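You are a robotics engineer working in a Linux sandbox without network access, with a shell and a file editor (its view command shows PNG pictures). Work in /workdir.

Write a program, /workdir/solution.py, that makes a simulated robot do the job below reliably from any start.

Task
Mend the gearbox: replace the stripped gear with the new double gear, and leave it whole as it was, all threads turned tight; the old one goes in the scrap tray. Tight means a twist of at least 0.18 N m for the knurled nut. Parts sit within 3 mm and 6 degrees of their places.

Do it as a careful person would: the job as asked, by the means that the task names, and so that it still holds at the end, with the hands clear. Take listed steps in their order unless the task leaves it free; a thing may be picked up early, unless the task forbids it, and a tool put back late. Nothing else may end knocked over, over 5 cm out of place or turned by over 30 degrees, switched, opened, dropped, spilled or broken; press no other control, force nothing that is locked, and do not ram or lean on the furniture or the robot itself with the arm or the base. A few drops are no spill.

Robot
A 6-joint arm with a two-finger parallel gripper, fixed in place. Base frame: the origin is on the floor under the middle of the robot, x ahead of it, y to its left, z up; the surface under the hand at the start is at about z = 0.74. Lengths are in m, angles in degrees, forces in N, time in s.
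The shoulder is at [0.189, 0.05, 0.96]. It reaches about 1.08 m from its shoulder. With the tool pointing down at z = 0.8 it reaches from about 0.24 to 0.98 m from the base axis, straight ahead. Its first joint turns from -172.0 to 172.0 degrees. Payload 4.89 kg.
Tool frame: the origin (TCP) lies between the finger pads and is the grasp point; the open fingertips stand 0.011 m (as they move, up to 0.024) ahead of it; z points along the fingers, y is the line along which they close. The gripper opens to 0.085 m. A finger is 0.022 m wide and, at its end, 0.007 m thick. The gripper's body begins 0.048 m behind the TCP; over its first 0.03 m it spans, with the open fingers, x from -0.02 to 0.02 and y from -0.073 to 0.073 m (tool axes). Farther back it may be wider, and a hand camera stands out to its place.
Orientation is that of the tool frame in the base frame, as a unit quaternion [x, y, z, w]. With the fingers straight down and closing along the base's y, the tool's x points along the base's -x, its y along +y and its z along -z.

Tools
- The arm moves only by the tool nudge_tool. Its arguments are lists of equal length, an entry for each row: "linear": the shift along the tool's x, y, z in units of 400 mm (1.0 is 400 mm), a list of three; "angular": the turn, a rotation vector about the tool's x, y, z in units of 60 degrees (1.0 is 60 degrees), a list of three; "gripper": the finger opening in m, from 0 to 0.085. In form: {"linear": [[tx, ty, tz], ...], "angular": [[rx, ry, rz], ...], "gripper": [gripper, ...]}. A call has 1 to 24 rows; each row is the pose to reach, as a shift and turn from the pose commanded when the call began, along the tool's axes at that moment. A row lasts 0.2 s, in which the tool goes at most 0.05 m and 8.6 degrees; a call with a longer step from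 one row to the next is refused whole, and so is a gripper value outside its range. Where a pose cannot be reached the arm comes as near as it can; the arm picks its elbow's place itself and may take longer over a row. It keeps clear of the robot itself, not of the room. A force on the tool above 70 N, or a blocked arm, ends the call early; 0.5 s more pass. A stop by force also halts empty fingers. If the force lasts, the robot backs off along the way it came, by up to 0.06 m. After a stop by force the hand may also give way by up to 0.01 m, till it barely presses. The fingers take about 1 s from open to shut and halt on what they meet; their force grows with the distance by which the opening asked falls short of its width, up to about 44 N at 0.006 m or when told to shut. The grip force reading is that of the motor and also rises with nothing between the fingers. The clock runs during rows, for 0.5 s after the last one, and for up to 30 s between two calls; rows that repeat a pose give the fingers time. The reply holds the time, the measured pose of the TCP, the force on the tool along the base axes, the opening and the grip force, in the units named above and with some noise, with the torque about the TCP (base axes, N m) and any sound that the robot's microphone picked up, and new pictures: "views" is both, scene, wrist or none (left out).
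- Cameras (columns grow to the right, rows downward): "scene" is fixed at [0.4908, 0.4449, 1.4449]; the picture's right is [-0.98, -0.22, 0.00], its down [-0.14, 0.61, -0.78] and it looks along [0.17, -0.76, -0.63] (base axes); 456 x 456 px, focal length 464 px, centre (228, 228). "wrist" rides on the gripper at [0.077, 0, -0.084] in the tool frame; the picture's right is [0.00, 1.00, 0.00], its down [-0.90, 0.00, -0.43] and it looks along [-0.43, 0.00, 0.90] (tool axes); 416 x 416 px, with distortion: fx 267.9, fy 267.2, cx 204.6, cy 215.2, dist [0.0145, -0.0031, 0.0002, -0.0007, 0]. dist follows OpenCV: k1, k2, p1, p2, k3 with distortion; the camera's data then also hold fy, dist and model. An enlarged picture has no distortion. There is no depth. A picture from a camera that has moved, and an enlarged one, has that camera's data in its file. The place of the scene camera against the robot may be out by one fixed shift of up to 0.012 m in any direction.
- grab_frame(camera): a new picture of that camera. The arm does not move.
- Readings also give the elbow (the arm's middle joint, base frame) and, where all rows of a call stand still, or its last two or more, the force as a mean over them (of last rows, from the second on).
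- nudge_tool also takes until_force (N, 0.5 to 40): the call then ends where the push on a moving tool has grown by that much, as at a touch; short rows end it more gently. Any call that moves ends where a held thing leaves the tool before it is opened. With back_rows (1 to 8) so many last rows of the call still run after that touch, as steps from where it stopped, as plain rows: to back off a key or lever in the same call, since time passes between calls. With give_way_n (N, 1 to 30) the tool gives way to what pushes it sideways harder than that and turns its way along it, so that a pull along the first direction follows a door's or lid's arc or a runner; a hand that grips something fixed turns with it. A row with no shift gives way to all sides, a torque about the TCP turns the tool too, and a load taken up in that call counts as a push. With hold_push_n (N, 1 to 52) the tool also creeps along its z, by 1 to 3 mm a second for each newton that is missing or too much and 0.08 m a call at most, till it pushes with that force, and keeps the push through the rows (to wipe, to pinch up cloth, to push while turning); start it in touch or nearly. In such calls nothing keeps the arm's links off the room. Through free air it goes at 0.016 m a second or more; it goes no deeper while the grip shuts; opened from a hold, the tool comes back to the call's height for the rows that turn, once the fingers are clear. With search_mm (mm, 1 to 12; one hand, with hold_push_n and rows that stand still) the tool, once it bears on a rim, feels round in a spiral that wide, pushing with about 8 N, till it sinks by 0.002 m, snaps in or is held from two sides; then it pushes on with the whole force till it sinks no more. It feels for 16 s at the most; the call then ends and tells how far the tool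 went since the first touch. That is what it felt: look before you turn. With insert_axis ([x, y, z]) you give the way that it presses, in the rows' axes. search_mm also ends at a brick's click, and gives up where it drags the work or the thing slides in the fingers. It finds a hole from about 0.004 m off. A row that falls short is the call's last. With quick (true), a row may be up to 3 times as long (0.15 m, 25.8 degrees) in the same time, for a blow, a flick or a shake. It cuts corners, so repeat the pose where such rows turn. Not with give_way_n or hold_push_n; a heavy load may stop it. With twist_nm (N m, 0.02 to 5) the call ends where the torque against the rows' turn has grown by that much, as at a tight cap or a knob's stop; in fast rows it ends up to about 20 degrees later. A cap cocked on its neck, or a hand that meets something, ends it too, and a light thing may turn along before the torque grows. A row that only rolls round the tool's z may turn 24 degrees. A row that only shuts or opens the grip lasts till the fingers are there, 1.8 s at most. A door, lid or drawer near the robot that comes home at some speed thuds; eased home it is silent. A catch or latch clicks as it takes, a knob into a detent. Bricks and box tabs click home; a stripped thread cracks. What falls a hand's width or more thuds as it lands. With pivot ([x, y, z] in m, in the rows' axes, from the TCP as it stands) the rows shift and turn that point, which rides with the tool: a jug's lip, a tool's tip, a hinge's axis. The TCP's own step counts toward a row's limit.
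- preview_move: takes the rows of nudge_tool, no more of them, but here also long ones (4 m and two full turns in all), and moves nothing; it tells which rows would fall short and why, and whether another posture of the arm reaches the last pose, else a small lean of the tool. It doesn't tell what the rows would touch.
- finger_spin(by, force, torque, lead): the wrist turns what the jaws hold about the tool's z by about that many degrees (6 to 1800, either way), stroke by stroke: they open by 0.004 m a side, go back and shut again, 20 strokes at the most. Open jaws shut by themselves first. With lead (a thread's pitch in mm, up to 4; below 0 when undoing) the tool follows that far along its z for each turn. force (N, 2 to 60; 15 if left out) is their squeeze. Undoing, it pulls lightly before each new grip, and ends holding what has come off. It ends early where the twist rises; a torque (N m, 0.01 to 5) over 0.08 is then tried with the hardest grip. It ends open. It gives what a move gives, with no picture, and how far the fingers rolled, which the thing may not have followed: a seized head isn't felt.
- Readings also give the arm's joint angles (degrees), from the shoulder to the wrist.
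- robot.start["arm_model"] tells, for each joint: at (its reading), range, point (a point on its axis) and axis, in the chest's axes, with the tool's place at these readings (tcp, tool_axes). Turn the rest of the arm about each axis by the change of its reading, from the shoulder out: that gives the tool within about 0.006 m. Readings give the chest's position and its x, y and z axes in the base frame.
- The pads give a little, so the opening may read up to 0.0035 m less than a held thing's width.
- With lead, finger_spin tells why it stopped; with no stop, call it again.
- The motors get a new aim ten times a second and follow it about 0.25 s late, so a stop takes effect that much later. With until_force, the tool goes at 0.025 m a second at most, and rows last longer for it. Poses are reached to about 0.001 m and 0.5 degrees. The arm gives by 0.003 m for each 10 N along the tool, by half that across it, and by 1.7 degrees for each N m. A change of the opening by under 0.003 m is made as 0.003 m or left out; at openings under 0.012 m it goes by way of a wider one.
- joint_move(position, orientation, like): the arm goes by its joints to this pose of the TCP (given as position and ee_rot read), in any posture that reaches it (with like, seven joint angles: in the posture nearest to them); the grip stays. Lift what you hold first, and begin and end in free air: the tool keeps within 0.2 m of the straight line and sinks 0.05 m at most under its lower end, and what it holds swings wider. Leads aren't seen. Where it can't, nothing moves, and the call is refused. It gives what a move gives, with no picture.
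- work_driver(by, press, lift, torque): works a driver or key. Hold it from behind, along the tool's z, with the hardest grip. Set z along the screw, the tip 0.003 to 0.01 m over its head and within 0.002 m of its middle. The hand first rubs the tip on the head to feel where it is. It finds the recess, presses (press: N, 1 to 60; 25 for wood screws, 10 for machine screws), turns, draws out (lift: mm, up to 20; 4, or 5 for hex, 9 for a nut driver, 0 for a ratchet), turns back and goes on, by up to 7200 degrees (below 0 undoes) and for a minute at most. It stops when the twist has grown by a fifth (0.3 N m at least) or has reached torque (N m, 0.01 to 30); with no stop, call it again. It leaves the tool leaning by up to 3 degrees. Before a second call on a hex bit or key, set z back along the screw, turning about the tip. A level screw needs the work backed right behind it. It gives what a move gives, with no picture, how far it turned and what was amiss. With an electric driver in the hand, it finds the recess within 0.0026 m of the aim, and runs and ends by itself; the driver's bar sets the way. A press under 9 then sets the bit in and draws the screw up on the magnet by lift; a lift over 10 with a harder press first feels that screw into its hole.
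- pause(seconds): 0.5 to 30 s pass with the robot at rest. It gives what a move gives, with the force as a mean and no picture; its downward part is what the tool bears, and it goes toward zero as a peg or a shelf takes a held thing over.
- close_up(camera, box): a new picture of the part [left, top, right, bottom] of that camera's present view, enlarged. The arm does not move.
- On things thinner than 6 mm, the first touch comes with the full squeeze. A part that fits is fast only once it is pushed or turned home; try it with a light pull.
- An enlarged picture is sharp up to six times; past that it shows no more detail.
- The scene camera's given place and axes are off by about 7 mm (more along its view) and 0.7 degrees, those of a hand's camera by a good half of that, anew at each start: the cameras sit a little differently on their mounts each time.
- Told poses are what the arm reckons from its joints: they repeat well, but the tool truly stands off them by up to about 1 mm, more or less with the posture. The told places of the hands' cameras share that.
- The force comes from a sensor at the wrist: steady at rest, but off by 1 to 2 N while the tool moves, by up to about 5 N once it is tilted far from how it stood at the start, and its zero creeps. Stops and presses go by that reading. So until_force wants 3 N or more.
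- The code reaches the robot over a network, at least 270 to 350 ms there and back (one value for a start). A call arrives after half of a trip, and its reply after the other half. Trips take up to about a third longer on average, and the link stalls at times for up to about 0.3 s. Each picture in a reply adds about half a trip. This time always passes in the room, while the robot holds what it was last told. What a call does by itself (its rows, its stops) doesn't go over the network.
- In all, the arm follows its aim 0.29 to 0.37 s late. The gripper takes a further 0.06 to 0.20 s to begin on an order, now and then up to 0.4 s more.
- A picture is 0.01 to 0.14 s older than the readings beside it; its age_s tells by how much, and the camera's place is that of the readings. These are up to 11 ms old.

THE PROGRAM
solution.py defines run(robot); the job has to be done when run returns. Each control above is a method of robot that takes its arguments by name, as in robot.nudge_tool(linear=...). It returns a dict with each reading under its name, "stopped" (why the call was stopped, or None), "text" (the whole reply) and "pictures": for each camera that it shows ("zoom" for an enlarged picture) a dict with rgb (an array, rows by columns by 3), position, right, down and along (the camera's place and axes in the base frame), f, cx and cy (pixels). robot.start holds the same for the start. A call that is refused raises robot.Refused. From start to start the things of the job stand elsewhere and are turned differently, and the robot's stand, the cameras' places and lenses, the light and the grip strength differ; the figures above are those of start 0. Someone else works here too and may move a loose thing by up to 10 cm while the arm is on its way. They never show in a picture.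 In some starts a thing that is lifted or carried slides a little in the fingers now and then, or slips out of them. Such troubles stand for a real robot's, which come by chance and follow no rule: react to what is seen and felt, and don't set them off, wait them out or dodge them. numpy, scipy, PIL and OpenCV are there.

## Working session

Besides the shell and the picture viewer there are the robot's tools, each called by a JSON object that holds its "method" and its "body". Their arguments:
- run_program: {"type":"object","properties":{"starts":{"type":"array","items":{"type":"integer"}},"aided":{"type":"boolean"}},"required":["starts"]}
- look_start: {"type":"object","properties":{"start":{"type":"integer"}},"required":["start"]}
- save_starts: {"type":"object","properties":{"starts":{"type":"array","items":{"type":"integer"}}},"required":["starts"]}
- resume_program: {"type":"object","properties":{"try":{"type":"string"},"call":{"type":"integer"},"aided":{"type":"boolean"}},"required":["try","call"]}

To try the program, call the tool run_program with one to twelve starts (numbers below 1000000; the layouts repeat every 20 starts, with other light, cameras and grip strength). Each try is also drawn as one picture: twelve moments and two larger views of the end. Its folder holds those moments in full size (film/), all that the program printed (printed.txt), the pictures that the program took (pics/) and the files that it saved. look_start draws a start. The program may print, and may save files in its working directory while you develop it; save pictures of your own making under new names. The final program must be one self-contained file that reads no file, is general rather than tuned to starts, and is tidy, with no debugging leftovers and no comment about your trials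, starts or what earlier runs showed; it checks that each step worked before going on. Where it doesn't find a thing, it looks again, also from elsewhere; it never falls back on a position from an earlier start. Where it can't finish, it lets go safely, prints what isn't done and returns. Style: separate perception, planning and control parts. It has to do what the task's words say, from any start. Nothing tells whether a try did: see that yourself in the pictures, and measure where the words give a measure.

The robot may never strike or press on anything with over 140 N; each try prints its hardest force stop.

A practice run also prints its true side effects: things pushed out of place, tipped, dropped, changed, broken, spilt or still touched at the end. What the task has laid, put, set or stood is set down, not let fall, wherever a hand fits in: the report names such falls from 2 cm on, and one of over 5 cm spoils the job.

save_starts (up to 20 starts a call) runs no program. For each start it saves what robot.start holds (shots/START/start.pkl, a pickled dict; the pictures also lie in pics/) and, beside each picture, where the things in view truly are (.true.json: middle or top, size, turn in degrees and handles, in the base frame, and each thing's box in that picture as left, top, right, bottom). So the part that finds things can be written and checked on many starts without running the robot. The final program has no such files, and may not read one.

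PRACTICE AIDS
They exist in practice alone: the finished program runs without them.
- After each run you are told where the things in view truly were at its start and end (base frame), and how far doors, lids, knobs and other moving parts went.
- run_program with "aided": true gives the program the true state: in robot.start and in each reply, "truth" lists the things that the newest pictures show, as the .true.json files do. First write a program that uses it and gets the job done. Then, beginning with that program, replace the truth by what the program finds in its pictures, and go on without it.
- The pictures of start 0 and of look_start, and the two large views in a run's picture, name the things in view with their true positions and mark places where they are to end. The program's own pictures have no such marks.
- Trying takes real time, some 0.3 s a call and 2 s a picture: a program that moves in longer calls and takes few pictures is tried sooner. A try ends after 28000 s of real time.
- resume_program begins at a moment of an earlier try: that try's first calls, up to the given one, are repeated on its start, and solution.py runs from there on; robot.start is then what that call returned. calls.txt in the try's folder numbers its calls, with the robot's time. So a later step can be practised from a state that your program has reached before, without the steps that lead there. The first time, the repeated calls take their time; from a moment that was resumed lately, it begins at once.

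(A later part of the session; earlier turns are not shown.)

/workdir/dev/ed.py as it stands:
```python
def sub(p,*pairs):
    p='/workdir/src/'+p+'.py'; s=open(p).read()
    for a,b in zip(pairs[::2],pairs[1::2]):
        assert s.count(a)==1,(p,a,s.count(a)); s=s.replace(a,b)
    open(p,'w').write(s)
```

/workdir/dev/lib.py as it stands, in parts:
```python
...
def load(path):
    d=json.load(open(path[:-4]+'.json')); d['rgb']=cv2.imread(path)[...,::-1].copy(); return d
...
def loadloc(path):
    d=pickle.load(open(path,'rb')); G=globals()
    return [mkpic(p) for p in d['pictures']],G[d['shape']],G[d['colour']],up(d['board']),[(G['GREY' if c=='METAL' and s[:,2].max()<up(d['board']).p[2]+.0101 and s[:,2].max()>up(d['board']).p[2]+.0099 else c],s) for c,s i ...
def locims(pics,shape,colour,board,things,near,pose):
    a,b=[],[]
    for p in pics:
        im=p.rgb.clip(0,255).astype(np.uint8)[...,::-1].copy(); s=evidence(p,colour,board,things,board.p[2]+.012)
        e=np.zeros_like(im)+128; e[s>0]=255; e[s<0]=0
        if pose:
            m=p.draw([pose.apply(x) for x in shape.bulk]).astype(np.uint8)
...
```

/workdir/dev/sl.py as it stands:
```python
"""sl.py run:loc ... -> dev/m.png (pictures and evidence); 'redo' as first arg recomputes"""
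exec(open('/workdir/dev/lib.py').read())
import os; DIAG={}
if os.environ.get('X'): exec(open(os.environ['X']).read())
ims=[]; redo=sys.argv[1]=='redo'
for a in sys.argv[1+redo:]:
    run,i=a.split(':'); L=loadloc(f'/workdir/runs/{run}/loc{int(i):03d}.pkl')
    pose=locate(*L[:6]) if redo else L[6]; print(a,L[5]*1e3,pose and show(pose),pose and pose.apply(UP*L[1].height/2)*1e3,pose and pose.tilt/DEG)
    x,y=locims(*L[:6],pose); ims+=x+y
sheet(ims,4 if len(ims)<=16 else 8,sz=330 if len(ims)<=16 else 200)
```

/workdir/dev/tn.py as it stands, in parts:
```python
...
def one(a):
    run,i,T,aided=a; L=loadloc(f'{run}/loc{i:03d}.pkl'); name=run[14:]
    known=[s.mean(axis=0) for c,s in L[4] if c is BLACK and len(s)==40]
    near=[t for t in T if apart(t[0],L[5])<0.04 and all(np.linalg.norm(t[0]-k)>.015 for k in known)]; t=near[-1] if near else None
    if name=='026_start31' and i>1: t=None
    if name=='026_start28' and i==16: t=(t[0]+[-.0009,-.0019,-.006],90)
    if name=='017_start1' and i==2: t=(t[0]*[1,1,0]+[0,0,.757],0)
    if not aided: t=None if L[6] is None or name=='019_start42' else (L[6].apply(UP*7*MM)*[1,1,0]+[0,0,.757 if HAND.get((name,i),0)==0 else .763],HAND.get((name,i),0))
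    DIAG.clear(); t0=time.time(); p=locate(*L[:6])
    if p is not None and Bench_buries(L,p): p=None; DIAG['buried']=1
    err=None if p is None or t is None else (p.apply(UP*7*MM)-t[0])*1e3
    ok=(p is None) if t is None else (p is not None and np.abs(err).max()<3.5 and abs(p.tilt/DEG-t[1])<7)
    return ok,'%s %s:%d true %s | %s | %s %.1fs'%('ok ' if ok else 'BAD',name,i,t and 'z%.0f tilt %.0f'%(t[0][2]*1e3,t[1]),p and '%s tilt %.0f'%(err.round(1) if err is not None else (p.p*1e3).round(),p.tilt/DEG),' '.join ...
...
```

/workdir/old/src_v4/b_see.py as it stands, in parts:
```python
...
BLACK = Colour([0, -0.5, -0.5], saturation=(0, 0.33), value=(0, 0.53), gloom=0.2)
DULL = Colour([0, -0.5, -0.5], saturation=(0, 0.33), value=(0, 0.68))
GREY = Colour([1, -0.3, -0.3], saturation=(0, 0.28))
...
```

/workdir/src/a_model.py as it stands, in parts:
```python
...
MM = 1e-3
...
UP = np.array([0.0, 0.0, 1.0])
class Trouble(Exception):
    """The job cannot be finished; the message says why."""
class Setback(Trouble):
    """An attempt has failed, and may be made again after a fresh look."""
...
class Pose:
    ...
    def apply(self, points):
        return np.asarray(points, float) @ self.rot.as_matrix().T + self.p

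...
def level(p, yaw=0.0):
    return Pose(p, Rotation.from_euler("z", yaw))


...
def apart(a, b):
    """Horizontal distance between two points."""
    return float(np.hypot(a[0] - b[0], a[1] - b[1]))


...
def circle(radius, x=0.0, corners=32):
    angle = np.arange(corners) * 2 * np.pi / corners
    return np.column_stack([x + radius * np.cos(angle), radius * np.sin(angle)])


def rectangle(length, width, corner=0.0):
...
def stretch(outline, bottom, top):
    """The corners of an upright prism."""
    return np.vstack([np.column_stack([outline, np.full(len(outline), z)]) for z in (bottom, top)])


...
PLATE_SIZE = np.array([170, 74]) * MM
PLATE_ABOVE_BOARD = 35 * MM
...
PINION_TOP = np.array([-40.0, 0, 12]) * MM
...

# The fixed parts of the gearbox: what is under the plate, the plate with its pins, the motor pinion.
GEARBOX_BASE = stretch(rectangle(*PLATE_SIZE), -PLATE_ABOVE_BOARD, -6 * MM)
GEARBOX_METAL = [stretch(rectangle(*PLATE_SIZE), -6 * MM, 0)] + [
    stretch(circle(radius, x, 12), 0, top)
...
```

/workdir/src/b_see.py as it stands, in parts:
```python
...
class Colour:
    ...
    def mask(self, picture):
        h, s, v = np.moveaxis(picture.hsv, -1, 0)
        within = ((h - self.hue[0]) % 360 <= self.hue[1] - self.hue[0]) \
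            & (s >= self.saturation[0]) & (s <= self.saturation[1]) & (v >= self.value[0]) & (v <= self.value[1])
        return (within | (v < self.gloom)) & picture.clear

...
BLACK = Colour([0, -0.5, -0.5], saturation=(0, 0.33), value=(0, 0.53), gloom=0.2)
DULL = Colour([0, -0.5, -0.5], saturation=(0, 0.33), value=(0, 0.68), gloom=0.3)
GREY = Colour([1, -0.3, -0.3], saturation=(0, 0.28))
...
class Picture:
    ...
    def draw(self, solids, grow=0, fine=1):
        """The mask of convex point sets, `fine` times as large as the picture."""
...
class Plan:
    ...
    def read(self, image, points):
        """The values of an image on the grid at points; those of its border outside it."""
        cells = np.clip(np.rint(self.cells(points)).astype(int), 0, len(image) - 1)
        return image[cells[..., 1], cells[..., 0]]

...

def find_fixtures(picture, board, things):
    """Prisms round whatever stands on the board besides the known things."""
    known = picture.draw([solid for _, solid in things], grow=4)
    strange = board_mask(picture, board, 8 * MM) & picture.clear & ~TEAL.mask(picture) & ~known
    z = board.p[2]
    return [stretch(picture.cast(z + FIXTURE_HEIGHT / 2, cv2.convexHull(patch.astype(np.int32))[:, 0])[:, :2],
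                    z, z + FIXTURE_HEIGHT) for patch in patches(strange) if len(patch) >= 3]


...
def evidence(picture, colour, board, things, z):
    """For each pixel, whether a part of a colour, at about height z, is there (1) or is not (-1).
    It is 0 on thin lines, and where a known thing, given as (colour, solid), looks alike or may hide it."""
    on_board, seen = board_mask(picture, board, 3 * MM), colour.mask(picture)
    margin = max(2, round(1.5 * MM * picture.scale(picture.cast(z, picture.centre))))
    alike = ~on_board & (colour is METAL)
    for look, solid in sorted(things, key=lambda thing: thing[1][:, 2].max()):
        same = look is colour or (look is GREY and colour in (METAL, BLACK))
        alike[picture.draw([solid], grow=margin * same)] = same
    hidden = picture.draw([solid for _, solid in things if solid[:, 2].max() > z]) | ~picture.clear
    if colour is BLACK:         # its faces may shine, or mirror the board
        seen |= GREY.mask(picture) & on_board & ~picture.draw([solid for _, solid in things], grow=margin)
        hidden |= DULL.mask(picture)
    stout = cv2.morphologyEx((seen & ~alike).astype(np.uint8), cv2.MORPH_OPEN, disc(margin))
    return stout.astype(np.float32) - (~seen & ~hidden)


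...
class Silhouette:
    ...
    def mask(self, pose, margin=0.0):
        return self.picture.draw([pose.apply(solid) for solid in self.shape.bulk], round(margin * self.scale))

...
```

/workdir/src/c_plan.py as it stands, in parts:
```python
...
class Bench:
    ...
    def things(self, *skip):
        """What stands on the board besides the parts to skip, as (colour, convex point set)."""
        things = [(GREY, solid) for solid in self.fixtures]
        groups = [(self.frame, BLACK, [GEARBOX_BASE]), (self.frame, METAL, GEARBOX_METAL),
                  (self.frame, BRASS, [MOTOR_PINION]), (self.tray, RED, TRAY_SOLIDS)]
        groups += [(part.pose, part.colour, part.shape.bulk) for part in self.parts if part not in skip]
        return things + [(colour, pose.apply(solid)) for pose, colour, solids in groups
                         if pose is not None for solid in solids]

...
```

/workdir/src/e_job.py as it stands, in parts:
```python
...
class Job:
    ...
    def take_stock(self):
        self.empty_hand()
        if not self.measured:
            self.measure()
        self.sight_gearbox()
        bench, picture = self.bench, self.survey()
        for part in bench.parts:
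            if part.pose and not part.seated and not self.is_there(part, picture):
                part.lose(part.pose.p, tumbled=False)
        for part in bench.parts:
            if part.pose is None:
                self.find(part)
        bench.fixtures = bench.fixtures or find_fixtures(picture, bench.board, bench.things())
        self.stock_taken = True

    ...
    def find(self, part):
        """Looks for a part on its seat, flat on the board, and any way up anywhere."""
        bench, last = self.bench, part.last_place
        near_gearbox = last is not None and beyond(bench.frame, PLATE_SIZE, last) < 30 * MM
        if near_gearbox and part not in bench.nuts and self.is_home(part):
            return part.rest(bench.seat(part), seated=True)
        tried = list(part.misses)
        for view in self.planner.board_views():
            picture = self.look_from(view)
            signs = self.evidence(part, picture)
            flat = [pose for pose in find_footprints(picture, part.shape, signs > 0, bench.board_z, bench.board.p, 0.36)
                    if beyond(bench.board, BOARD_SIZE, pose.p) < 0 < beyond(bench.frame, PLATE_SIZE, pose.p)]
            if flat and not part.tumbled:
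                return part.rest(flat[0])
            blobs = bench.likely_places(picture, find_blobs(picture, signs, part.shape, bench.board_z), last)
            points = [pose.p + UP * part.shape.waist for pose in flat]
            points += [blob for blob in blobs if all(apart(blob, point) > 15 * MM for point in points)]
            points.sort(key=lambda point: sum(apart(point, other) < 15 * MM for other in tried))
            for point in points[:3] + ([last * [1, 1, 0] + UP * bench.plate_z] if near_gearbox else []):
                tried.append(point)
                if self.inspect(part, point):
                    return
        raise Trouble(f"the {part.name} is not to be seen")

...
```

```bash
cd /workdir && grep -n "GEARBOX_BASE\|DULL\|find_fixtures" src/*.py && python3 - <<'E'
exec(open('/workdir/dev/ed.py').read())
sub('a_model','''# The fixed parts of the gearbox: what is under the plate, the plate with its pins, the motor pinion.
GEARBOX_BASE = stretch(rectangle(*PLATE_SIZE), -PLATE_ABOVE_BOARD, -6 * MM)
''','''# The fixed parts of the gearbox: the motor and the legs, the plate with its pins, the motor pinion.
GEARBOX_BASE = [stretch(outline, -PLATE_ABOVE_BOARD, -6 * MM) for outline in (
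    rectangle(44 * MM, 44 * MM) + PINION_TOP[:2],
    *(circle(7.5 * MM, corners=12) + foot for foot in rectangle(154 * MM, 58 * MM)))]
''')
sub('c_plan','(self.frame, BLACK, [GEARBOX_BASE])','(self.frame, BLACK, GEARBOX_BASE)')
sub('b_see',', value=(0, 0.68), gloom=0.3)',', value=(0, 0.68))',
'''    It is 0 on thin lines, and where a known thing, given as (colour, solid), looks alike or may hide it."""''',
'''    It is 0 on thin lines, in deep shade, and where a known thing, given as (colour, solid), looks alike
    or may hide it."""''',
'''    if colour is BLACK:         # its faces may shine, or mirror the board
        seen |= GREY.mask(picture) & on_board & ~picture.draw([solid for _, solid in things], grow=margin)
''','''    hidden |= picture.hsv[..., 2] < 0.3
    if colour is BLACK:         # its faces may shine, and shadows on the board are not grey
        seen = GREY.mask(picture) & (seen | on_board & ~picture.draw([solid for _, solid in things], grow=margin))
''',
'''def find_fixtures(picture, board, things):
    """Prisms round whatever stands on the board besides the known things."""
    known = picture.draw([solid for _, solid in things], grow=4)
''','''def find_fixtures(picture, board, frame, things):
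    """Prisms round whatever stands on the board besides the known things and the gearbox's shade."""
    shade = frame.apply(stretch(rectangle(*PLATE_SIZE), -PLATE_ABOVE_BOARD, 0))
    known = picture.draw([shade, *(solid for _, solid in things)], grow=4)
''')
sub('e_job','find_fixtures(picture, bench.board, bench.things())','find_fixtures(picture, bench.board, bench.frame, bench.things())',
'raise Trouble(f"the {part.name} is not to be seen")','raise Setback(f"the {part.name} is not to be seen")')
s=open('dev/lib.py').read()
s=s.replace("d=pickle.load(open(path,'rb')); G=globals()\n","d=pickle.load(open(path,'rb')); G=globals()\n    T=[]\n    for c,s in d['things']:\n        if c=='BLACK' and len(s)==8 and np.ptp(s[:,:2],axis=0).max()>.1:\n            e=s[0]-s[1]; fr=level(s.mean(axis=0)*[1,1,0]+UP*(s[:,2].max()+.006),np.arctan2(e[1],e[0])); T+=[(c,fr.apply(x)) for x in GEARBOX_BASE]\n        else: T.append((c,s))\n    d['things']=T\n")
open('dev/lib.py','w').write(s)
s=open('dev/tn.py').read()
s=s.replace("    if name=='026_start31' and i>1: t=None\n","    if name=='026_start31' and i>1: t=None\n    if name=='027_start31': t=(np.array([.617,-.588,.763]),90) if apart(L[5],(.617,-.588))<.03 else None\n")
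open('dev/tn.py','w').write(s)
E
python3 dev/sl.py redo 027_start31:24 027_start31:5; python3 dev/tn.py '0*' > /tmp/n5.txt; grep "BAD\| of " /tmp/n5.txt
```

```text
src/a_model.py:235:GEARBOX_BASE = stretch(rectangle(*PLATE_SIZE), -PLATE_ABOVE_BOARD, -6 * MM)
src/b_see.py:39:DULL = Colour([0, -0.5, -0.5], saturation=(0, 0.33), value=(0, 0.68), gloom=0.3)
src/b_see.py:378:def find_fixtures(picture, board, things):
src/b_see.py:427:        hidden |= DULL.mask(picture)
src/c_plan.py:118:        groups = [(self.frame, BLACK, [GEARBOX_BASE]), (self.frame, METAL, GEARBOX_METAL),
src/e_job.py:115:        bench.fixtures = bench.fixtures or find_fixtures(picture, bench.board, bench.things())
027_start31:24 [ 613.92 -581.45  785.23] None None None
027_start31:5 [ 613.88 -581.47  785.23] None None None
BAD 016_start2:8 true z763 tilt 147 | [-1.6  3.4 -3.8] tilt 34 |  3.5s
BAD 020_start42:1 true z757 tilt 0 | None |  3.5s
BAD 026_start21:2 true z831 tilt 0 | None |  3.5s
BAD 026_start21:3 true z831 tilt 0 | None |  3.5s
BAD 026_start21:5 true z831 tilt 0 | None |  3.6s
BAD 026_start21:6 true z831 tilt 0 | [1.2 1.1 3.2] tilt 155 |  3.7s
BAD 026_start21:7 true z831 tilt 0 | None |  3.4s
BAD 026_start31:1 true z763 tilt 90 | None |  3.0s
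BAD 027_start31:2 true z763 tilt 90 | None |  3.3s
BAD 027_start31:5 true z763 tilt 90 | None |  3.2s
BAD 027_start31:8 true z763 tilt 90 | None |  3.1s
BAD 027_start31:13 true z763 tilt 90 | None |  3.5s
BAD 027_start31:18 true z763 tilt 90 | None |  3.7s
BAD 027_start31:21 true z763 tilt 90 | None |  3.3s
BAD 027_start31:22 true z763 tilt 90 | None |  3.5s
BAD 027_start31:24 true z763 tilt 90 | None |  3.5s
BAD 027_start31:27 true z763 tilt 90 | None |  3.3s
BAD 027_start31:31 true z763 tilt 90 | None |  3.5s
BAD 027_start31:35 true z763 tilt 90 | None |  3.6s
127 of 146
```

View /workdir/dev/m.png

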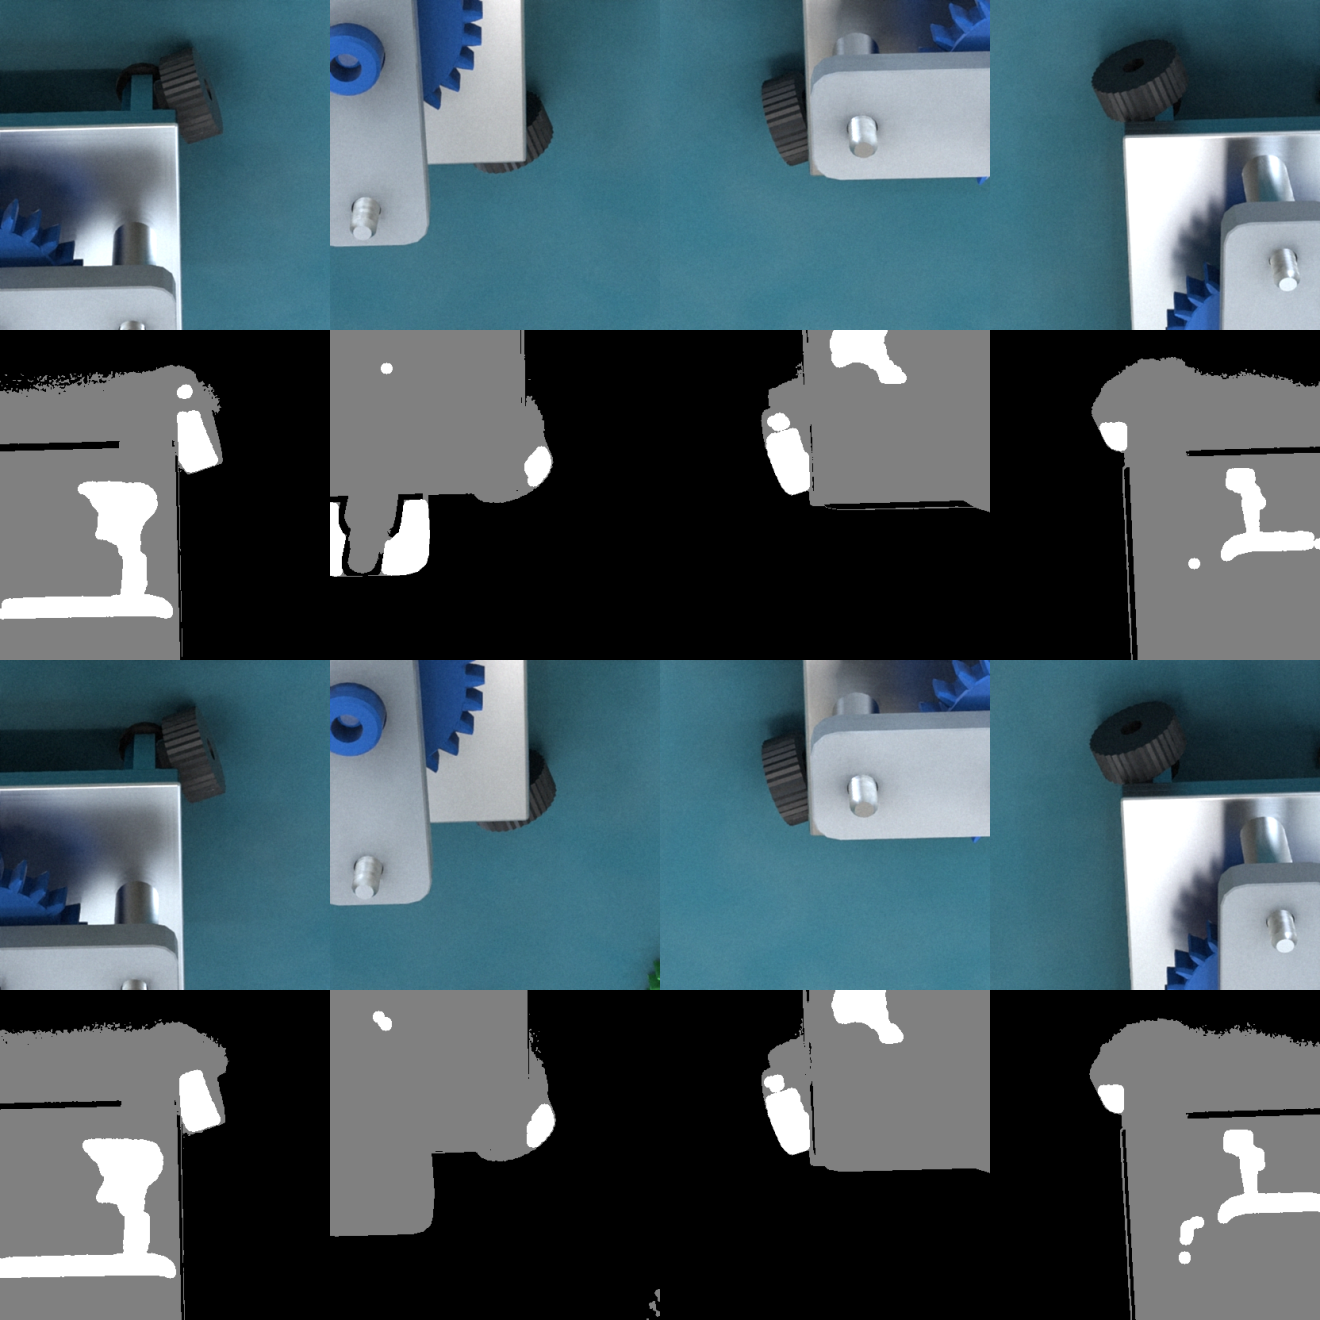

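```bash
cd /workdir && ls && ls src old dev && wc -l src/*.py && cat src/b_see.py
```

```text
dev
old
pics
runs
shots
solution.py
src
start0
dev:
base.py
build.py
cal.py
cal2.npy
col.py
ed.py
ev.py
geo.py
k.py
lg.sh
lib.py
m.png
mont.py
ov.py
pl.py
scenes.png
sf.py
sim.py
sl.py
t1.py
t10.py
t11.py
t12.py
t13.py
t14.py
t15.py
t16.py
t17.py
t18.py
t19.py
t2.py
t3.py
t4.py
t5.py
t6.py
t7.py
t8.py
t9.py
tail.py
tl.py
tn.py
torque.py
torture.py
vis.py
wb.py
wrists.png
x1.py

old:
src_v1
src_v3
src_v4

src:
a_model.py
b_see.py
c_plan.py
d_control.py
e_job.py
  289 src/a_model.py
  539 src/b_see.py
  489 src/c_plan.py
  138 src/d_control.py
  505 src/e_job.py
 1960 total

# ======================================================================================
# Perception
# ======================================================================================

GOOD_FIT = 0.55         # share of a part's outline that has to agree with its pose


class Colour:
    """How a material looks: a range of hue, saturation and value, or any value below `gloom`; and a
    mix of red, green and blue that is higher on it than around it, or with `either_way` just different."""

    def __init__(self, mix, hue=(0, 360), saturation=(0, 1), value=(0.12, np.inf), gloom=0, either_way=False):
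        self.mix, self.either_way = np.array(mix, np.float32), either_way
        self.hue, self.saturation, self.value, self.gloom = hue, saturation, value, gloom

    def mask(self, picture):
        h, s, v = np.moveaxis(picture.hsv, -1, 0)
        within = ((h - self.hue[0]) % 360 <= self.hue[1] - self.hue[0]) \
            & (s >= self.saturation[0]) & (s <= self.saturation[1]) & (v >= self.value[0]) & (v <= self.value[1])
        return (within | (v < self.gloom)) & picture.clear

    def contrast(self, picture):
        return cv2.GaussianBlur(picture.rgb @ self.mix, (0, 0), 0.9)

    def strength(self, fall):
        """How much a fall of the contrast, going off the part, speaks for an edge."""
        return np.abs(fall) if self.either_way else fall


TEAL = Colour([-1, 0.5, 0.5], hue=(168, 209), saturation=(0.3, 1))
METAL = Colour([1, -0.3, -0.3], saturation=(0, 0.28), value=(0.3, np.inf))
GREEN = Colour([0, 1, -1], hue=(95, 162), saturation=(0.33, 1))
BLUE = Colour([0, -1, 1], hue=(208, 240), saturation=(0.42, 1))
ORANGE = Colour([1, 0, -1], hue=(11, 34), saturation=(0.42, 1))
BRASS = Colour([0.5, 0.5, -1], hue=(34, 65), saturation=(0.4, 1))
RED = Colour([1, -1, 0], hue=(-20, 11), saturation=(0.33, 1))
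BLACK = Colour([0, -0.5, -0.5], saturation=(0, 0.33), value=(0, 0.53), gloom=0.2)
DULL = Colour([0, -0.5, -0.5], saturation=(0, 0.33), value=(0, 0.68))
GREY = Colour([1, -0.3, -0.3], saturation=(0, 0.28))
BRIGHT = Colour([0.33, 0.33, 0.33])
ANY_SHADE = Colour([0.33, 0.33, 0.33], either_way=True)
BOARD_RGB = np.array([62, 115, 134])        # the board under neutral light


def told_camera(shot):
    axes = np.column_stack([shot["right"], shot["down"], shot["along"]])
    return Pose(shot["position"], Rotation.from_matrix(axes))


class Picture:
    """A picture without distortion. `mount` corrects the camera's told pose and `gains` its colours;
    `blockers` are convex point sets, such as the hand, behind which nothing is seen."""

    def __init__(self, shot, mount=Pose(), blockers=(), gains=1.0):
        self.rgb = (np.asarray(shot["rgb"], float) * gains).astype(np.float32)
        self.hsv = cv2.cvtColor(cv2.GaussianBlur(self.rgb, (0, 0), 0.7) / 255, cv2.COLOR_RGB2HSV)
        self.focal = shot["f"]
        self.centre = np.array([shot["cx"], shot["cy"]]) - 0.5
        self.told = told_camera(shot)
        self.camera = self.told * mount
        self.clear = ~self.draw(blockers, grow=2)

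    def project(self, points, camera=None):
        camera = camera or self.camera
        local = (points - camera.p) @ camera.rot.as_matrix()
        return local[..., :2] / np.maximum(local[..., 2:], 5 * MM) * self.focal + self.centre

    def cast(self, z, pixels=None):
        """The points at height z that pixels show; all pixels if none are given."""
        if pixels is None:
            pixels = np.moveaxis(np.indices(self.clear.shape)[::-1], 0, -1)
        flat = (pixels - self.centre) / self.focal
        rays = np.concatenate([flat, np.ones_like(flat[..., :1])], axis=-1) @ self.camera.rot.as_matrix().T
        return self.camera.p + rays * (z - self.camera.p[2]) / np.minimum(rays[..., 2:], -1e-3)

    def scale(self, point):
        """Pixels per metre at a point."""
        return self.focal / max(self.camera.inv().apply(point)[2], 0.02)

    def draw(self, solids, grow=0, fine=1):
        """The mask of convex point sets, `fine` times as large as the picture."""
        canvas = np.zeros(np.array(self.rgb.shape[:2]) * fine, np.uint8)
        for solid in solids:
            fill(canvas, (self.project(solid) + 0.5) * fine - 0.5)
        if grow:
            canvas = cv2.dilate(canvas, np.ones((2 * grow + 1,) * 2, np.uint8))
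        return canvas > 0


def fill(canvas, pixels, value=1.0):
    """Paints the convex hull of pixel positions (column, row)."""
    hull = cv2.convexHull(np.rint(np.clip(pixels, -3e4, 3e4) * 8).astype(np.int32))
    return cv2.fillConvexPoly(canvas, hull, float(value), shift=3)


def disc(radius):
    return cv2.getStructuringElement(cv2.MORPH_ELLIPSE, (2 * radius + 1,) * 2)


def patches(mask):
    """The pixel positions (column, row) of each connected patch of a mask, the largest first."""
    _, labels, stats, _ = cv2.connectedComponentsWithStats(mask.astype(np.uint8))
    largest = 1 + np.argsort(-stats[1:, cv2.CC_STAT_AREA])[:40]
    return [np.argwhere(labels == label)[:, ::-1] for label in largest]


def sample(image, pixels, order=1):
    """The image's values at pixel positions (column, row); 0 outside it."""
    return map_coordinates(np.asarray(image, np.float32), [pixels[..., 1], pixels[..., 0]], order=order)


class Plan:
    """A grid on a horizontal plane, onto which pictures are laid out as seen from above."""

    def __init__(self, centre, half, z, cell):
        self.cell = cell
        steps = np.arange(-round(half / cell), round(half / cell) + 1) * cell
        x, y = np.meshgrid(centre[0] + steps, centre[1] + steps)
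        self.points = np.stack([x, y, np.full_like(x, z)], axis=-1)

    def cells(self, points):
        """The (column, row) positions of points on the grid."""
        return (points[..., :2] - self.points[0, 0, :2]) / self.cell

    def read(self, image, points):
        """The values of an image on the grid at points; those of its border outside it."""
        cells = np.clip(np.rint(self.cells(points)).astype(int), 0, len(image) - 1)
        return image[cells[..., 1], cells[..., 0]]

    def lay(self, picture, mask):
        return sample(mask, picture.project(self.points))

    def stamp(self, outline, yaw, size):
        """A footprint, turned by yaw, as a square image of 2 * size + 1 cells."""
        corners = level([0, 0, 0], yaw).apply(stretch(outline, 0, 0))[:, :2] / self.cell + size
        return fill(np.zeros((2 * size + 1,) * 2, np.float32), corners)


def total(image, stamp):
    """At each cell, the sum of the image under the stamp."""
    return cv2.filter2D(np.asarray(image, np.float32), -1, stamp, borderType=cv2.BORDER_CONSTANT)


def find_board(picture, z):
    """The pose of the teal project board (x along its length) or None, and whether all of it is seen."""
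    plan = Plan([0.5, 0.0], 1.2, z, 4 * MM)
    teal = (plan.lay(picture, TEAL.mask(picture)) > 0.5).astype(np.uint8)
    found = patches(cv2.morphologyEx(teal, cv2.MORPH_OPEN, np.ones((5, 5), np.uint8)))
    if not found or len(found[0]) * plan.cell ** 2 < 0.15 * BOARD_SIZE.prod():
        return None, False
    points = plan.points[found[0][:, 1], found[0][:, 0], :2]
    centre, (length, width), angle = cv2.minAreaRect(points.astype(np.float32))
    whole = np.abs(np.sort([length, width])[::-1] - BOARD_SIZE).max() < 30 * MM
    return level([*centre, z], (angle + (90 if width > length else 0)) * DEG), whole


def board_mask(picture, board, margin=0.0):
    return beyond(board, BOARD_SIZE, picture.cast(board.p[2])) < -margin


def white_balance(picture, board):
    """Gains that give the board its neutral colour. Red, of which it has little, follows the others."""
    gains = BOARD_RGB / np.median(picture.rgb[board_mask(picture, board) & TEAL.mask(picture)], axis=0)
    return np.array([gains.mean(), *gains[1:]])


def find_footprints(picture, shape, mask, z, centre, reach, least=0.55):
    """Rough level poses of a part that rests at height z near `centre`, best first: the places
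    where its footprint is filled by the mask and the ring around it is not."""
    cell = np.clip(shape.radius / 25, 1 * MM, 2 * MM)
    plan = Plan(centre, reach + shape.radius + 10 * MM, z + shape.waist, cell)
    filled, seen = plan.lay(picture, mask), plan.lay(picture, picture.clear)
    size = round((shape.radius + 10 * MM) / cell)
    yaws = np.arange(0, 180, 4) * DEG if shape.oblong else [0.0]
    scores = []
    for yaw in yaws:
        inner = plan.stamp(shape.footprint, yaw, size)
        outer = cv2.dilate(inner, disc(round(8 * MM / cell))) - inner
        inside = total(filled, inner) / np.maximum(total(seen, inner), 0.7 * inner.sum())
        around = total(filled, outer) / np.maximum(total(seen, outer), 0.3 * outer.sum())
        scores.append(inside - around)
    best, best_yaw = np.max(scores, axis=0), np.argmax(scores, axis=0)
    best[np.linalg.norm(plan.points[..., :2] - centre[:2], axis=-1) > reach] = -1
    found = []
    while best.max() > least and len(found) < 4:
        at = np.unravel_index(best.argmax(), best.shape)
        found.append(level([*plan.points[at][:2], z], yaws[best_yaw[at]]))
        best[np.linalg.norm(plan.points - plan.points[at], axis=-1) < shape.radius] = -1
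    return found


def project_edges(picture, pose, edges):
    """Pixel positions of a part's edge points, and the unit normals there that point off the part."""
    points, outward = edges[:, :3], edges[:, 3:] * 0.1 * MM
    pixels = picture.project(pose.apply(points))
    along = picture.project(pose.apply(points + np.cross(UP, outward))) - pixels
    normals = along[:, ::-1] * [1, -1] / np.maximum(np.linalg.norm(along, axis=1, keepdims=True), 1e-9)
    side = np.sum((picture.project(pose.apply(points + outward)) - pixels) * normals, axis=1)
    return pixels, normals * np.where(side < 0, -1, 1)[:, None]


def visible_edges(picture, shape, pose, hidden_by=()):
    """The edge points that lie on the part's outline in the picture, and those of its holes' rims."""
    body = picture.draw([pose.apply(solid) for solid in shape.solids], fine=3)
    clear = picture.clear & ~picture.draw(hidden_by, grow=1)
    clear[:3], clear[-3:], clear[:, :3], clear[:, -3:] = False, False, False, False
    pixels, normals = project_edges(picture, pose, shape.edges)
    outline = sample(clear, pixels, 0) > 0
    for distance in (1.0, 2.5):
        outline &= sample(body, (pixels + distance * normals) * 3 + 1, 0) == 0
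    rims = sample(clear, picture.project(pose.apply(shape.rims[:, :3])), 0) > 0
    return shape.edges[outline], shape.rims[rims]


def find_edges(picture, colour, pixels, normals, reach):
    """Where the strongest edge of a colour lies along each normal, and how strong it is."""
    image = colour.contrast(picture)
    steps = np.arange(-np.ceil(reach) - 0.5, np.ceil(reach) + 0.6, 0.5)
    line = pixels[:, None] + steps[None, :, None] * normals[:, None]
    across = (normals[:, ::-1] * [1, -1])[:, None]
    profile = np.mean([sample(image, line + k * across) for k in (-1, 0, 1)], axis=0)
    fall = colour.strength(profile[:, :-2] - profile[:, 2:])
    peak = fall.argmax(axis=1).clip(1, fall.shape[1] - 2)
    a, b, c = (fall[np.arange(len(peak)), peak + k] for k in (-1, 0, 1))
    offset = steps[peak + 1] + 0.25 * np.clip((a - c) / np.minimum(a - 2 * b + c, -1e-6), -2, 2)
    return pixels + offset[:, None] * normals, b


class Matches:
    """Edge points of a part, each paired with the nearest edge of the right kind in a picture."""

    def __init__(self, picture, shape, colour, pose, reach, hidden_by=(), holes=True):
        outline, rims = visible_edges(picture, shape, pose, hidden_by)
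        self.picture, self.scale, self.expected = picture, picture.scale(pose.p), len(outline)
        rows = [np.zeros((0, 8))]
        for edges, look, on_outline in ((outline, colour, 1), (rims, BRIGHT, 0)):
            if len(edges) and (on_outline or holes):
                pixels, normals = project_edges(picture, pose, edges)
                found, fall = find_edges(picture, look, pixels, normals, max(reach * self.scale, 1.5))
                strong = fall > max(2.5, 0.2 * np.percentile(fall, 75))
                rows.append(np.column_stack([edges[:, :3], found, normals,
                                             np.full(len(edges), on_outline)])[strong])
        rows = np.vstack(rows)
        self.points, self.found, self.normals = rows[:, :3], rows[:, 3:5], rows[:, 5:7]
        self.on_outline = rows[:, 7] > 0

    def errors(self, pose, swell=0.0, camera=None):
        """Distances from the part's edges to those found; glare makes an outline `swell`."""
        pixels = self.picture.project(pose.apply(self.points), camera)
        return np.sum((self.found - pixels) * self.normals, axis=1) / self.scale - swell * self.on_outline

    def residuals(self, pose, swell, camera=None, slack=0.15 * MM):
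        """Weighted errors that pay little heed to stray edges."""
        errors = self.errors(pose, swell, camera) / slack
        weight = np.sqrt(60 / max(len(errors), 60)) * slack / (0.15 * MM)
        return weight * np.sign(errors) * np.sqrt(np.log1p(errors ** 2))

    def agreement(self, pose, swell, camera=None):
        """The share of the expected outline that is there."""
        close = np.abs(self.errors(pose, swell, camera)) < max(0.35 * MM, 0.8 / self.scale)
        return np.sum(close & self.on_outline) / max(self.expected, 20)


def align(picture, shape, colour, guess, reach, hidden_by=()):
    """The shift across the picture and the turn that lay the part's outline best on the edges."""
    image = colour.contrast(picture)
    slope_v, slope_u = np.gradient(image)
    scale = picture.scale(guess.p)
    steps = np.arange(-reach, reach + 1e-9, max(0.4 * MM, 1 / scale)) * scale
    shifts = np.array(list(itertools.product(steps, steps)))
    turns = {0: [0.0], np.pi: np.arange(-4, 4.1, 0.8) * DEG}.get(
        shape.period, np.linspace(-0.5, 0.5, 8, endpoint=False) * shape.period)
    best = (-np.inf, guess)
    for turn in turns:
        pose = guess.turned(turn)
        outline = visible_edges(picture, shape, pose, hidden_by)[0]
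        if len(outline) < 10:
            continue
        pixels, normals = project_edges(picture, pose, outline[::max(1, len(outline) // 150)])
        at = pixels[None] + shifts[:, None]
        fall = -sample(slope_u, at, 0) * normals[:, 0] - sample(slope_v, at, 0) * normals[:, 1]
        scores = np.tanh(colour.strength(fall) / 8).mean(axis=1)
        if scores.max() > best[0]:
            steer = np.column_stack([picture.project(pose.p + axis * MM) - picture.project(pose.p)
                                     for axis in np.eye(3)[:2]]) / MM
            best = (scores.max(), pose.shifted([*np.linalg.solve(steer, shifts[scores.argmax()]), 0]))
    return best[1]


def fit(picture, shape, colour, guess, reach, height_play=0.0, hinge=(0, 0, 0), hidden_by=(), holes=True):
    """The pose of a part from its edges, and the share of its outline that agrees with that pose.
    Its height is that of the guess, give or take the play; it may tilt a little about the hinge's direction."""
    start = align(picture, shape, colour, guess, reach, hidden_by)
    spin = start.rot.apply(UP) * bool(shape.period)

    def unpack(y):
        turn = y[3] * 3 * DEG * np.array(hinge) + y[4] * 5 * DEG * spin
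        return start.varied([y[0] * reach, y[1] * reach, y[2] * height_play, *turn]), y[5] * 0.15 * MM

    x = np.zeros(6)
    for search in np.array([1.5, 1.0, 0.6, 0.6]) * MM:
        matches = Matches(picture, shape, colour, unpack(x)[0], search, hidden_by, holes)
        x = least_squares(lambda y: np.append(matches.residuals(*unpack(y), slack=search / 3), y), x).x
    return unpack(x)[0], matches.agreement(*unpack(x))


def tooth_phase(picture, colour, top, teeth=SMALL_TEETH):
    """The direction of one tooth of a small gear, from the pattern of its top face."""
    angle = np.arange(240) * 2 * np.pi / 240
    ring = np.array([[top + radius * heading(a) for a in angle] for radius in np.arange(8.5, 11, 0.5) * MM])
    pixels = picture.project(ring)
    values, seen = sample(colour.contrast(picture), pixels), sample(picture.clear, pixels, 0)
    values = (values - np.sum(values * seen) / max(seen.sum(), 1)) * seen
    return np.angle(np.sum(values * np.exp(1j * teeth * angle))) / teeth


def measure_flat(picture, shape, colour, near):
    """The pose of a part that rests level near a point, or None. Its x runs towards the big hole
    of the bridge, and along both a big and a small tooth of a double gear."""
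    for guess in find_footprints(picture, shape, colour.mask(picture), near[2], near, 25 * MM):
        if shape is BRIDGE_SHAPE:
            hole, metal = stretch(circle(5 * MM, OUTPUT_SEAT[0]), shape.height, shape.height), METAL.mask(picture)
            guess = min((guess, guess.turned(np.pi)), key=lambda g: metal[picture.draw([g.apply(hole)])].sum())
        pose, agreement = fit(picture, shape, colour, guess, 4 * MM)
        if agreement > GOOD_FIT:
            if shape is DOUBLE_SHAPE:
                small = tooth_phase(picture, BRIGHT, pose.apply([0, 0, shape.height]))
                pose = min((pose.turned(k * BIG_PITCH) for k in range(BIG_TEETH // 2)),
                           key=lambda p: abs(wrap(p.yaw - small, SMALL_PITCH)))
            return pose
    return None


def measure_held(picture, shape, colour, guess, hinge):
    """The pose of a part in fingers that close along `hinge`, or None. One picture tells little
    about its height, so that is kept as expected unless the part has plainly slid."""
    pose, agreement = fit(picture, shape, colour, guess, 5 * MM, hinge=hinge)
    if agreement < 0.75 or np.linalg.norm(np.cross(pose.p - guess.p, hinge)) > 1.3 * MM:
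        pose, agreement = fit(picture, shape, colour, guess, 5 * MM, 3 * MM, hinge)
    return pose if agreement > GOOD_FIT else None


def gearbox_works(frame):
    return [frame.apply(solid) for solid in GEARBOX_WORKS]


def find_gearbox(picture, board):
    """The pose of the gearbox's plate, x along it either way, in a picture of the board; or None."""
    mask = board_mask(picture, board) & picture.clear & ~TEAL.mask(picture) & ~RED.mask(picture)
    for guess in find_footprints(picture, PLATE_SHAPE, mask, board.p[2] + PLATE_ABOVE_BOARD, board.p, 0.3, 0.35):
        pose, agreement = fit(picture, PLATE_SHAPE, METAL, guess, 10 * MM, 3 * MM, hidden_by=gearbox_works(guess))
        if agreement > GOOD_FIT:
            return pose.at_height(guess.p[2])
    return None


def face_output_gear(picture, frame):
    """The frame with its x towards the blue gear, or None if that is not plain to see."""
    blue = BLUE.mask(picture)
    frames = [frame, frame.turned(np.pi)]
    shares = [blue[picture.draw([OUTPUT_SHAPE.surroundings(f * Pose(OUTPUT_SEAT), 0)])].mean() for f in frames]
    return frames[np.argmax(shares)] if max(shares) > 0.05 + 2 * min(shares) else None


def find_tray(picture, board, last=None):
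    """The pose of the scrap tray or None; it is sought first where it was last."""
    if last is not None:
        pose, agreement = fit(picture, TRAY_SHAPE, RED, last, 12 * MM)
        if agreement > 0.8:
            return pose
    for guess in find_footprints(picture, TRAY_SHAPE, RED.mask(picture), board.p[2], board.p, 0.42, 0.45):
        pose, agreement = fit(picture, TRAY_SHAPE, RED, guess, 12 * MM)
        return pose if agreement > GOOD_FIT else guess
    return None


def find_fixtures(picture, board, frame, things):
    """Prisms round whatever stands on the board besides the known things and the gearbox's shade."""
    shade = frame.apply(stretch(rectangle(*PLATE_SIZE), -PLATE_ABOVE_BOARD, 0))
    known = picture.draw([shade, *(solid for _, solid in things)], grow=4)
    strange = board_mask(picture, board, 8 * MM) & picture.clear & ~TEAL.mask(picture) & ~known
    z = board.p[2]
    return [stretch(picture.cast(z + FIXTURE_HEIGHT / 2, cv2.convexHull(patch.astype(np.int32))[:, 0])[:, :2],
                    z, z + FIXTURE_HEIGHT) for patch in patches(strange) if len(patch) >= 3]


def calibrate(pictures, frame):
    """The hand camera's true place on its mount, and the gearbox's pose, from pictures of the
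    plate taken with the hand turned different ways. Also gives the worst picture's agreement."""
    plays = np.array([8 * MM] * 3 + [1 * DEG] * 3 + [20 * MM] * 2 + [0.01 * MM] + [0.3 * DEG] * 2
                     + [5 * DEG] + [0.3 * MM] * len(pictures))
    starts = [align(picture, PLATE_SHAPE, METAL, frame, 20 * MM, gearbox_works(frame)) for picture in pictures]
    matches = [Matches(picture, PLATE_SHAPE, METAL, start, 4 * MM, gearbox_works(start))
               for picture, start in zip(pictures, starts)]

    def unpack(y):
        return Pose().varied(y[:6] * plays[:6]), frame.varied(y[6:12] * plays[6:12]), (y * plays)[12:]

    def residuals(y, slack):
        mount, pose, swells = unpack(y)
        return np.concatenate([y] + [m.residuals(pose, swell, m.picture.told * mount, slack)
                                     for m, swell in zip(matches, swells)])

    x = np.zeros(len(plays))
    for search in np.array([12, 4, 2, 1, 1]) * MM:
        x = least_squares(residuals, x, args=(search / 4,)).x
        mount, pose, swells = unpack(x)
        for picture in pictures:
            picture.camera = picture.told * mount
        matches = [Matches(picture, PLATE_SHAPE, METAL, pose, min(search, 3 * MM), gearbox_works(pose))
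                   for picture in pictures]
    return mount, level(pose.p, pose.yaw), min(m.agreement(pose, s) for m, s in zip(matches, swells))


def evidence(picture, colour, board, things, z):
    """For each pixel, whether a part of a colour, at about height z, is there (1) or is not (-1).
    It is 0 on thin lines, in deep shade, and where a known thing, given as (colour, solid), looks alike
    or may hide it."""
    on_board, seen = board_mask(picture, board, 3 * MM), colour.mask(picture)
    margin = max(2, round(1.5 * MM * picture.scale(picture.cast(z, picture.centre))))
    alike = ~on_board & (colour is METAL)
    for look, solid in sorted(things, key=lambda thing: thing[1][:, 2].max()):
        same = look is colour or (look is GREY and colour in (METAL, BLACK))
        alike[picture.draw([solid], grow=margin * same)] = same
    hidden = picture.draw([solid for _, solid in things if solid[:, 2].max() > z]) | ~picture.clear
    hidden |= picture.hsv[..., 2] < 0.3
    if colour is BLACK:         # its faces may shine, and shadows on the board are not grey
        seen = GREY.mask(picture) & (seen | on_board & ~picture.draw([solid for _, solid in things], grow=margin))
        hidden |= DULL.mask(picture)
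    stout = cv2.morphologyEx((seen & ~alike).astype(np.uint8), cv2.MORPH_OPEN, disc(margin))
    return stout.astype(np.float32) - (~seen & ~hidden)


def edge_pull(picture, colour, things, z):
    """An image whose sum over a region is the length of the region's border that lies on sharp edges of
    a colour. What is behind other things that rise above z is left out."""
    slopes = np.array(np.gradient(colour.contrast(picture)))
    steep = np.linalg.norm(slopes, axis=0)
    hidden = picture.draw([solid for look, solid in things if look is not colour and solid[:, 2].max() > z], grow=2)
    down, across = slopes * steep / (steep ** 2 + 6 ** 2) * (picture.clear & ~hidden)
    return -np.gradient(down, axis=0) - np.gradient(across, axis=1)


def shows(picture, signs, shape, pose):
    """Whether the evidence in a picture leaves a part at its pose."""
    return signs[picture.draw([pose.apply(solid) for solid in shape.bulk])].sum() >= 0


def find_blobs(picture, signs, shape, z):
    """The middles of the patches of evidence that might be a part, as pixel positions."""
    found = [(patch.mean(axis=0), len(patch)) for patch in patches(signs > 0)]
    return [pixel for pixel, size in found if 0.12 < size / picture.scale(picture.cast(z, pixel)) ** 2 / shape.area < 3]


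def climb(merit, x, steps):
    """The local maximum of a function, by the given steps either way; they halve when none gains."""
    best = merit(x)
    for _ in range(5):
        gained = True
        while gained:
            gained = False
            for step in (*steps, *-steps):
                value = merit(x + step)
                if value > best:
                    best, x, gained = value, x + step, True
        steps = steps / 2
    return x


class Silhouette:
    """What one picture tells about a part near a point: `signs` sums to the share of its footprint that
    a region has in its colour, and `edges` to the share of its girth that the region's border has on edges."""

    def __init__(self, picture, shape, colour, board, things, point):
        self.picture, self.shape, self.colour, self.scale = picture, shape, colour, picture.scale(point)
        self.signs = evidence(picture, colour, board, things, point[2]) / (shape.area * self.scale ** 2)
        self.edges = edge_pull(picture, colour, things, point[2]) / (2 * np.pi * shape.radius * self.scale)

    def mask(self, pose, margin=0.0):
        return self.picture.draw([pose.apply(solid) for solid in self.shape.bulk], round(margin * self.scale))

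    def signs_in(self, mask, pose):
        signs = self.signs[mask]
        if self.colour is METAL:        # its sides may mirror the board
            signs[(signs < 0) & ~self.picture.draw(self.shape.upper_faces(pose))[mask]] *= 0.2
        return signs

    def merit(self, pose):
        mask = self.mask(pose)
        return self.signs_in(mask, pose).sum() + (0.5 * self.edges[mask].sum() if self.colour is BLACK else 0)


def confirm(views, pose):
    """Whether silhouettes show a part at a pose: its colour inside and not around it, from two sides at least."""
    inside = [view.signs_in(view.mask(pose), pose) for view in views]
    filled, around = sum(map(np.sum, inside)), sum(view.signs[view.mask(pose, 5 * MM)].sum() for view in views)
    if views[0].colour is BLACK and np.mean([view.edges[view.mask(pose)].sum() for view in views]) < 0.24:
        return False        # a shadow has the colour, but not the sharp outline
    return sum(signs.sum() > 0.25 for signs in inside) > 1 and around < 1.15 * filled \
        and filled > 0.6 * np.abs(np.concatenate(inside)).sum()


def locate(pictures, shape, colour, board, things, near):
    """The pose of a part that may lie any way up near a point, from its silhouettes; or None."""
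    floor, across = board.p[2], np.arange(-30, 31, 3) * MM
    grid = np.array(list(itertools.product(near[0] + across, near[1] + across, floor + np.arange(-6, 88, 3) * MM)))
    votes = [sample(cv2.GaussianBlur(evidence(picture, colour, board, things, floor).clip(0), (0, 0),
                                     10 * MM * picture.scale(near)), picture.project(grid)) for picture in pictures]
    middle = grid[(np.sum(votes, axis=0) - np.max(votes, axis=0)).argmax()]
    views = [Silhouette(picture, shape, colour, board, things, middle) for picture in pictures]

    def posed(x):
        return Pose(x[:3], Rotation.from_euler("ZYX", x[3:])) * Pose([0, 0, -shape.waist])

    def merit(x):
        pose = posed(x)
        gap = (pose.apply(shape.corners)[:, 2].min() - floor) / MM
        sunk = max(-gap - 0.7, 0) * (beyond(board, BOARD_SIZE, pose.p) < 0)
        unlikely = 0.05 * sunk + 0.012 * np.clip(gap - 0.7, 0, 3) + 0.01 * pose.tilt / np.pi
        if colour is BLACK and pose.tilt > 155 * DEG:       # an upright nut, its collar hidden, looks much like that
            unlikely += 0.055
        return np.mean([view.merit(pose) for view in views]) - unlikely

    def peak(place, pitch, roll):
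        start = max((np.append(place, np.array([yaw, pitch, roll]) * DEG) for yaw in range(0, 180, 6)), key=merit)
        steps = block_diag(3 * MM * Rotation.from_euler("z", -start[3]).as_matrix(), 12 * DEG * np.eye(3))
        return climb(merit, start, steps if shape.oblong else steps[:5])

    slopes = ((-20, 0, 20), (-45, 0, 45)) if shape.oblong else (range(-150, 181, 30), [0])
    free = max((peak(middle, *slope) for slope in itertools.product(*slopes)), key=merit)
    flat = [peak([*free[:2], floor + rise], pitch, 0)
            for rise, pitch in ((shape.waist, 0), (shape.height - shape.waist, 180))]
    pose = posed(max([free, *flat], key=merit))
    if not confirm(views, pose):
        return None
    if shape.oblong and pose.tilt > np.pi / 2:
        pose = pose * Pose([0, 0, shape.height], TOOL_DOWN)
    return pose
```

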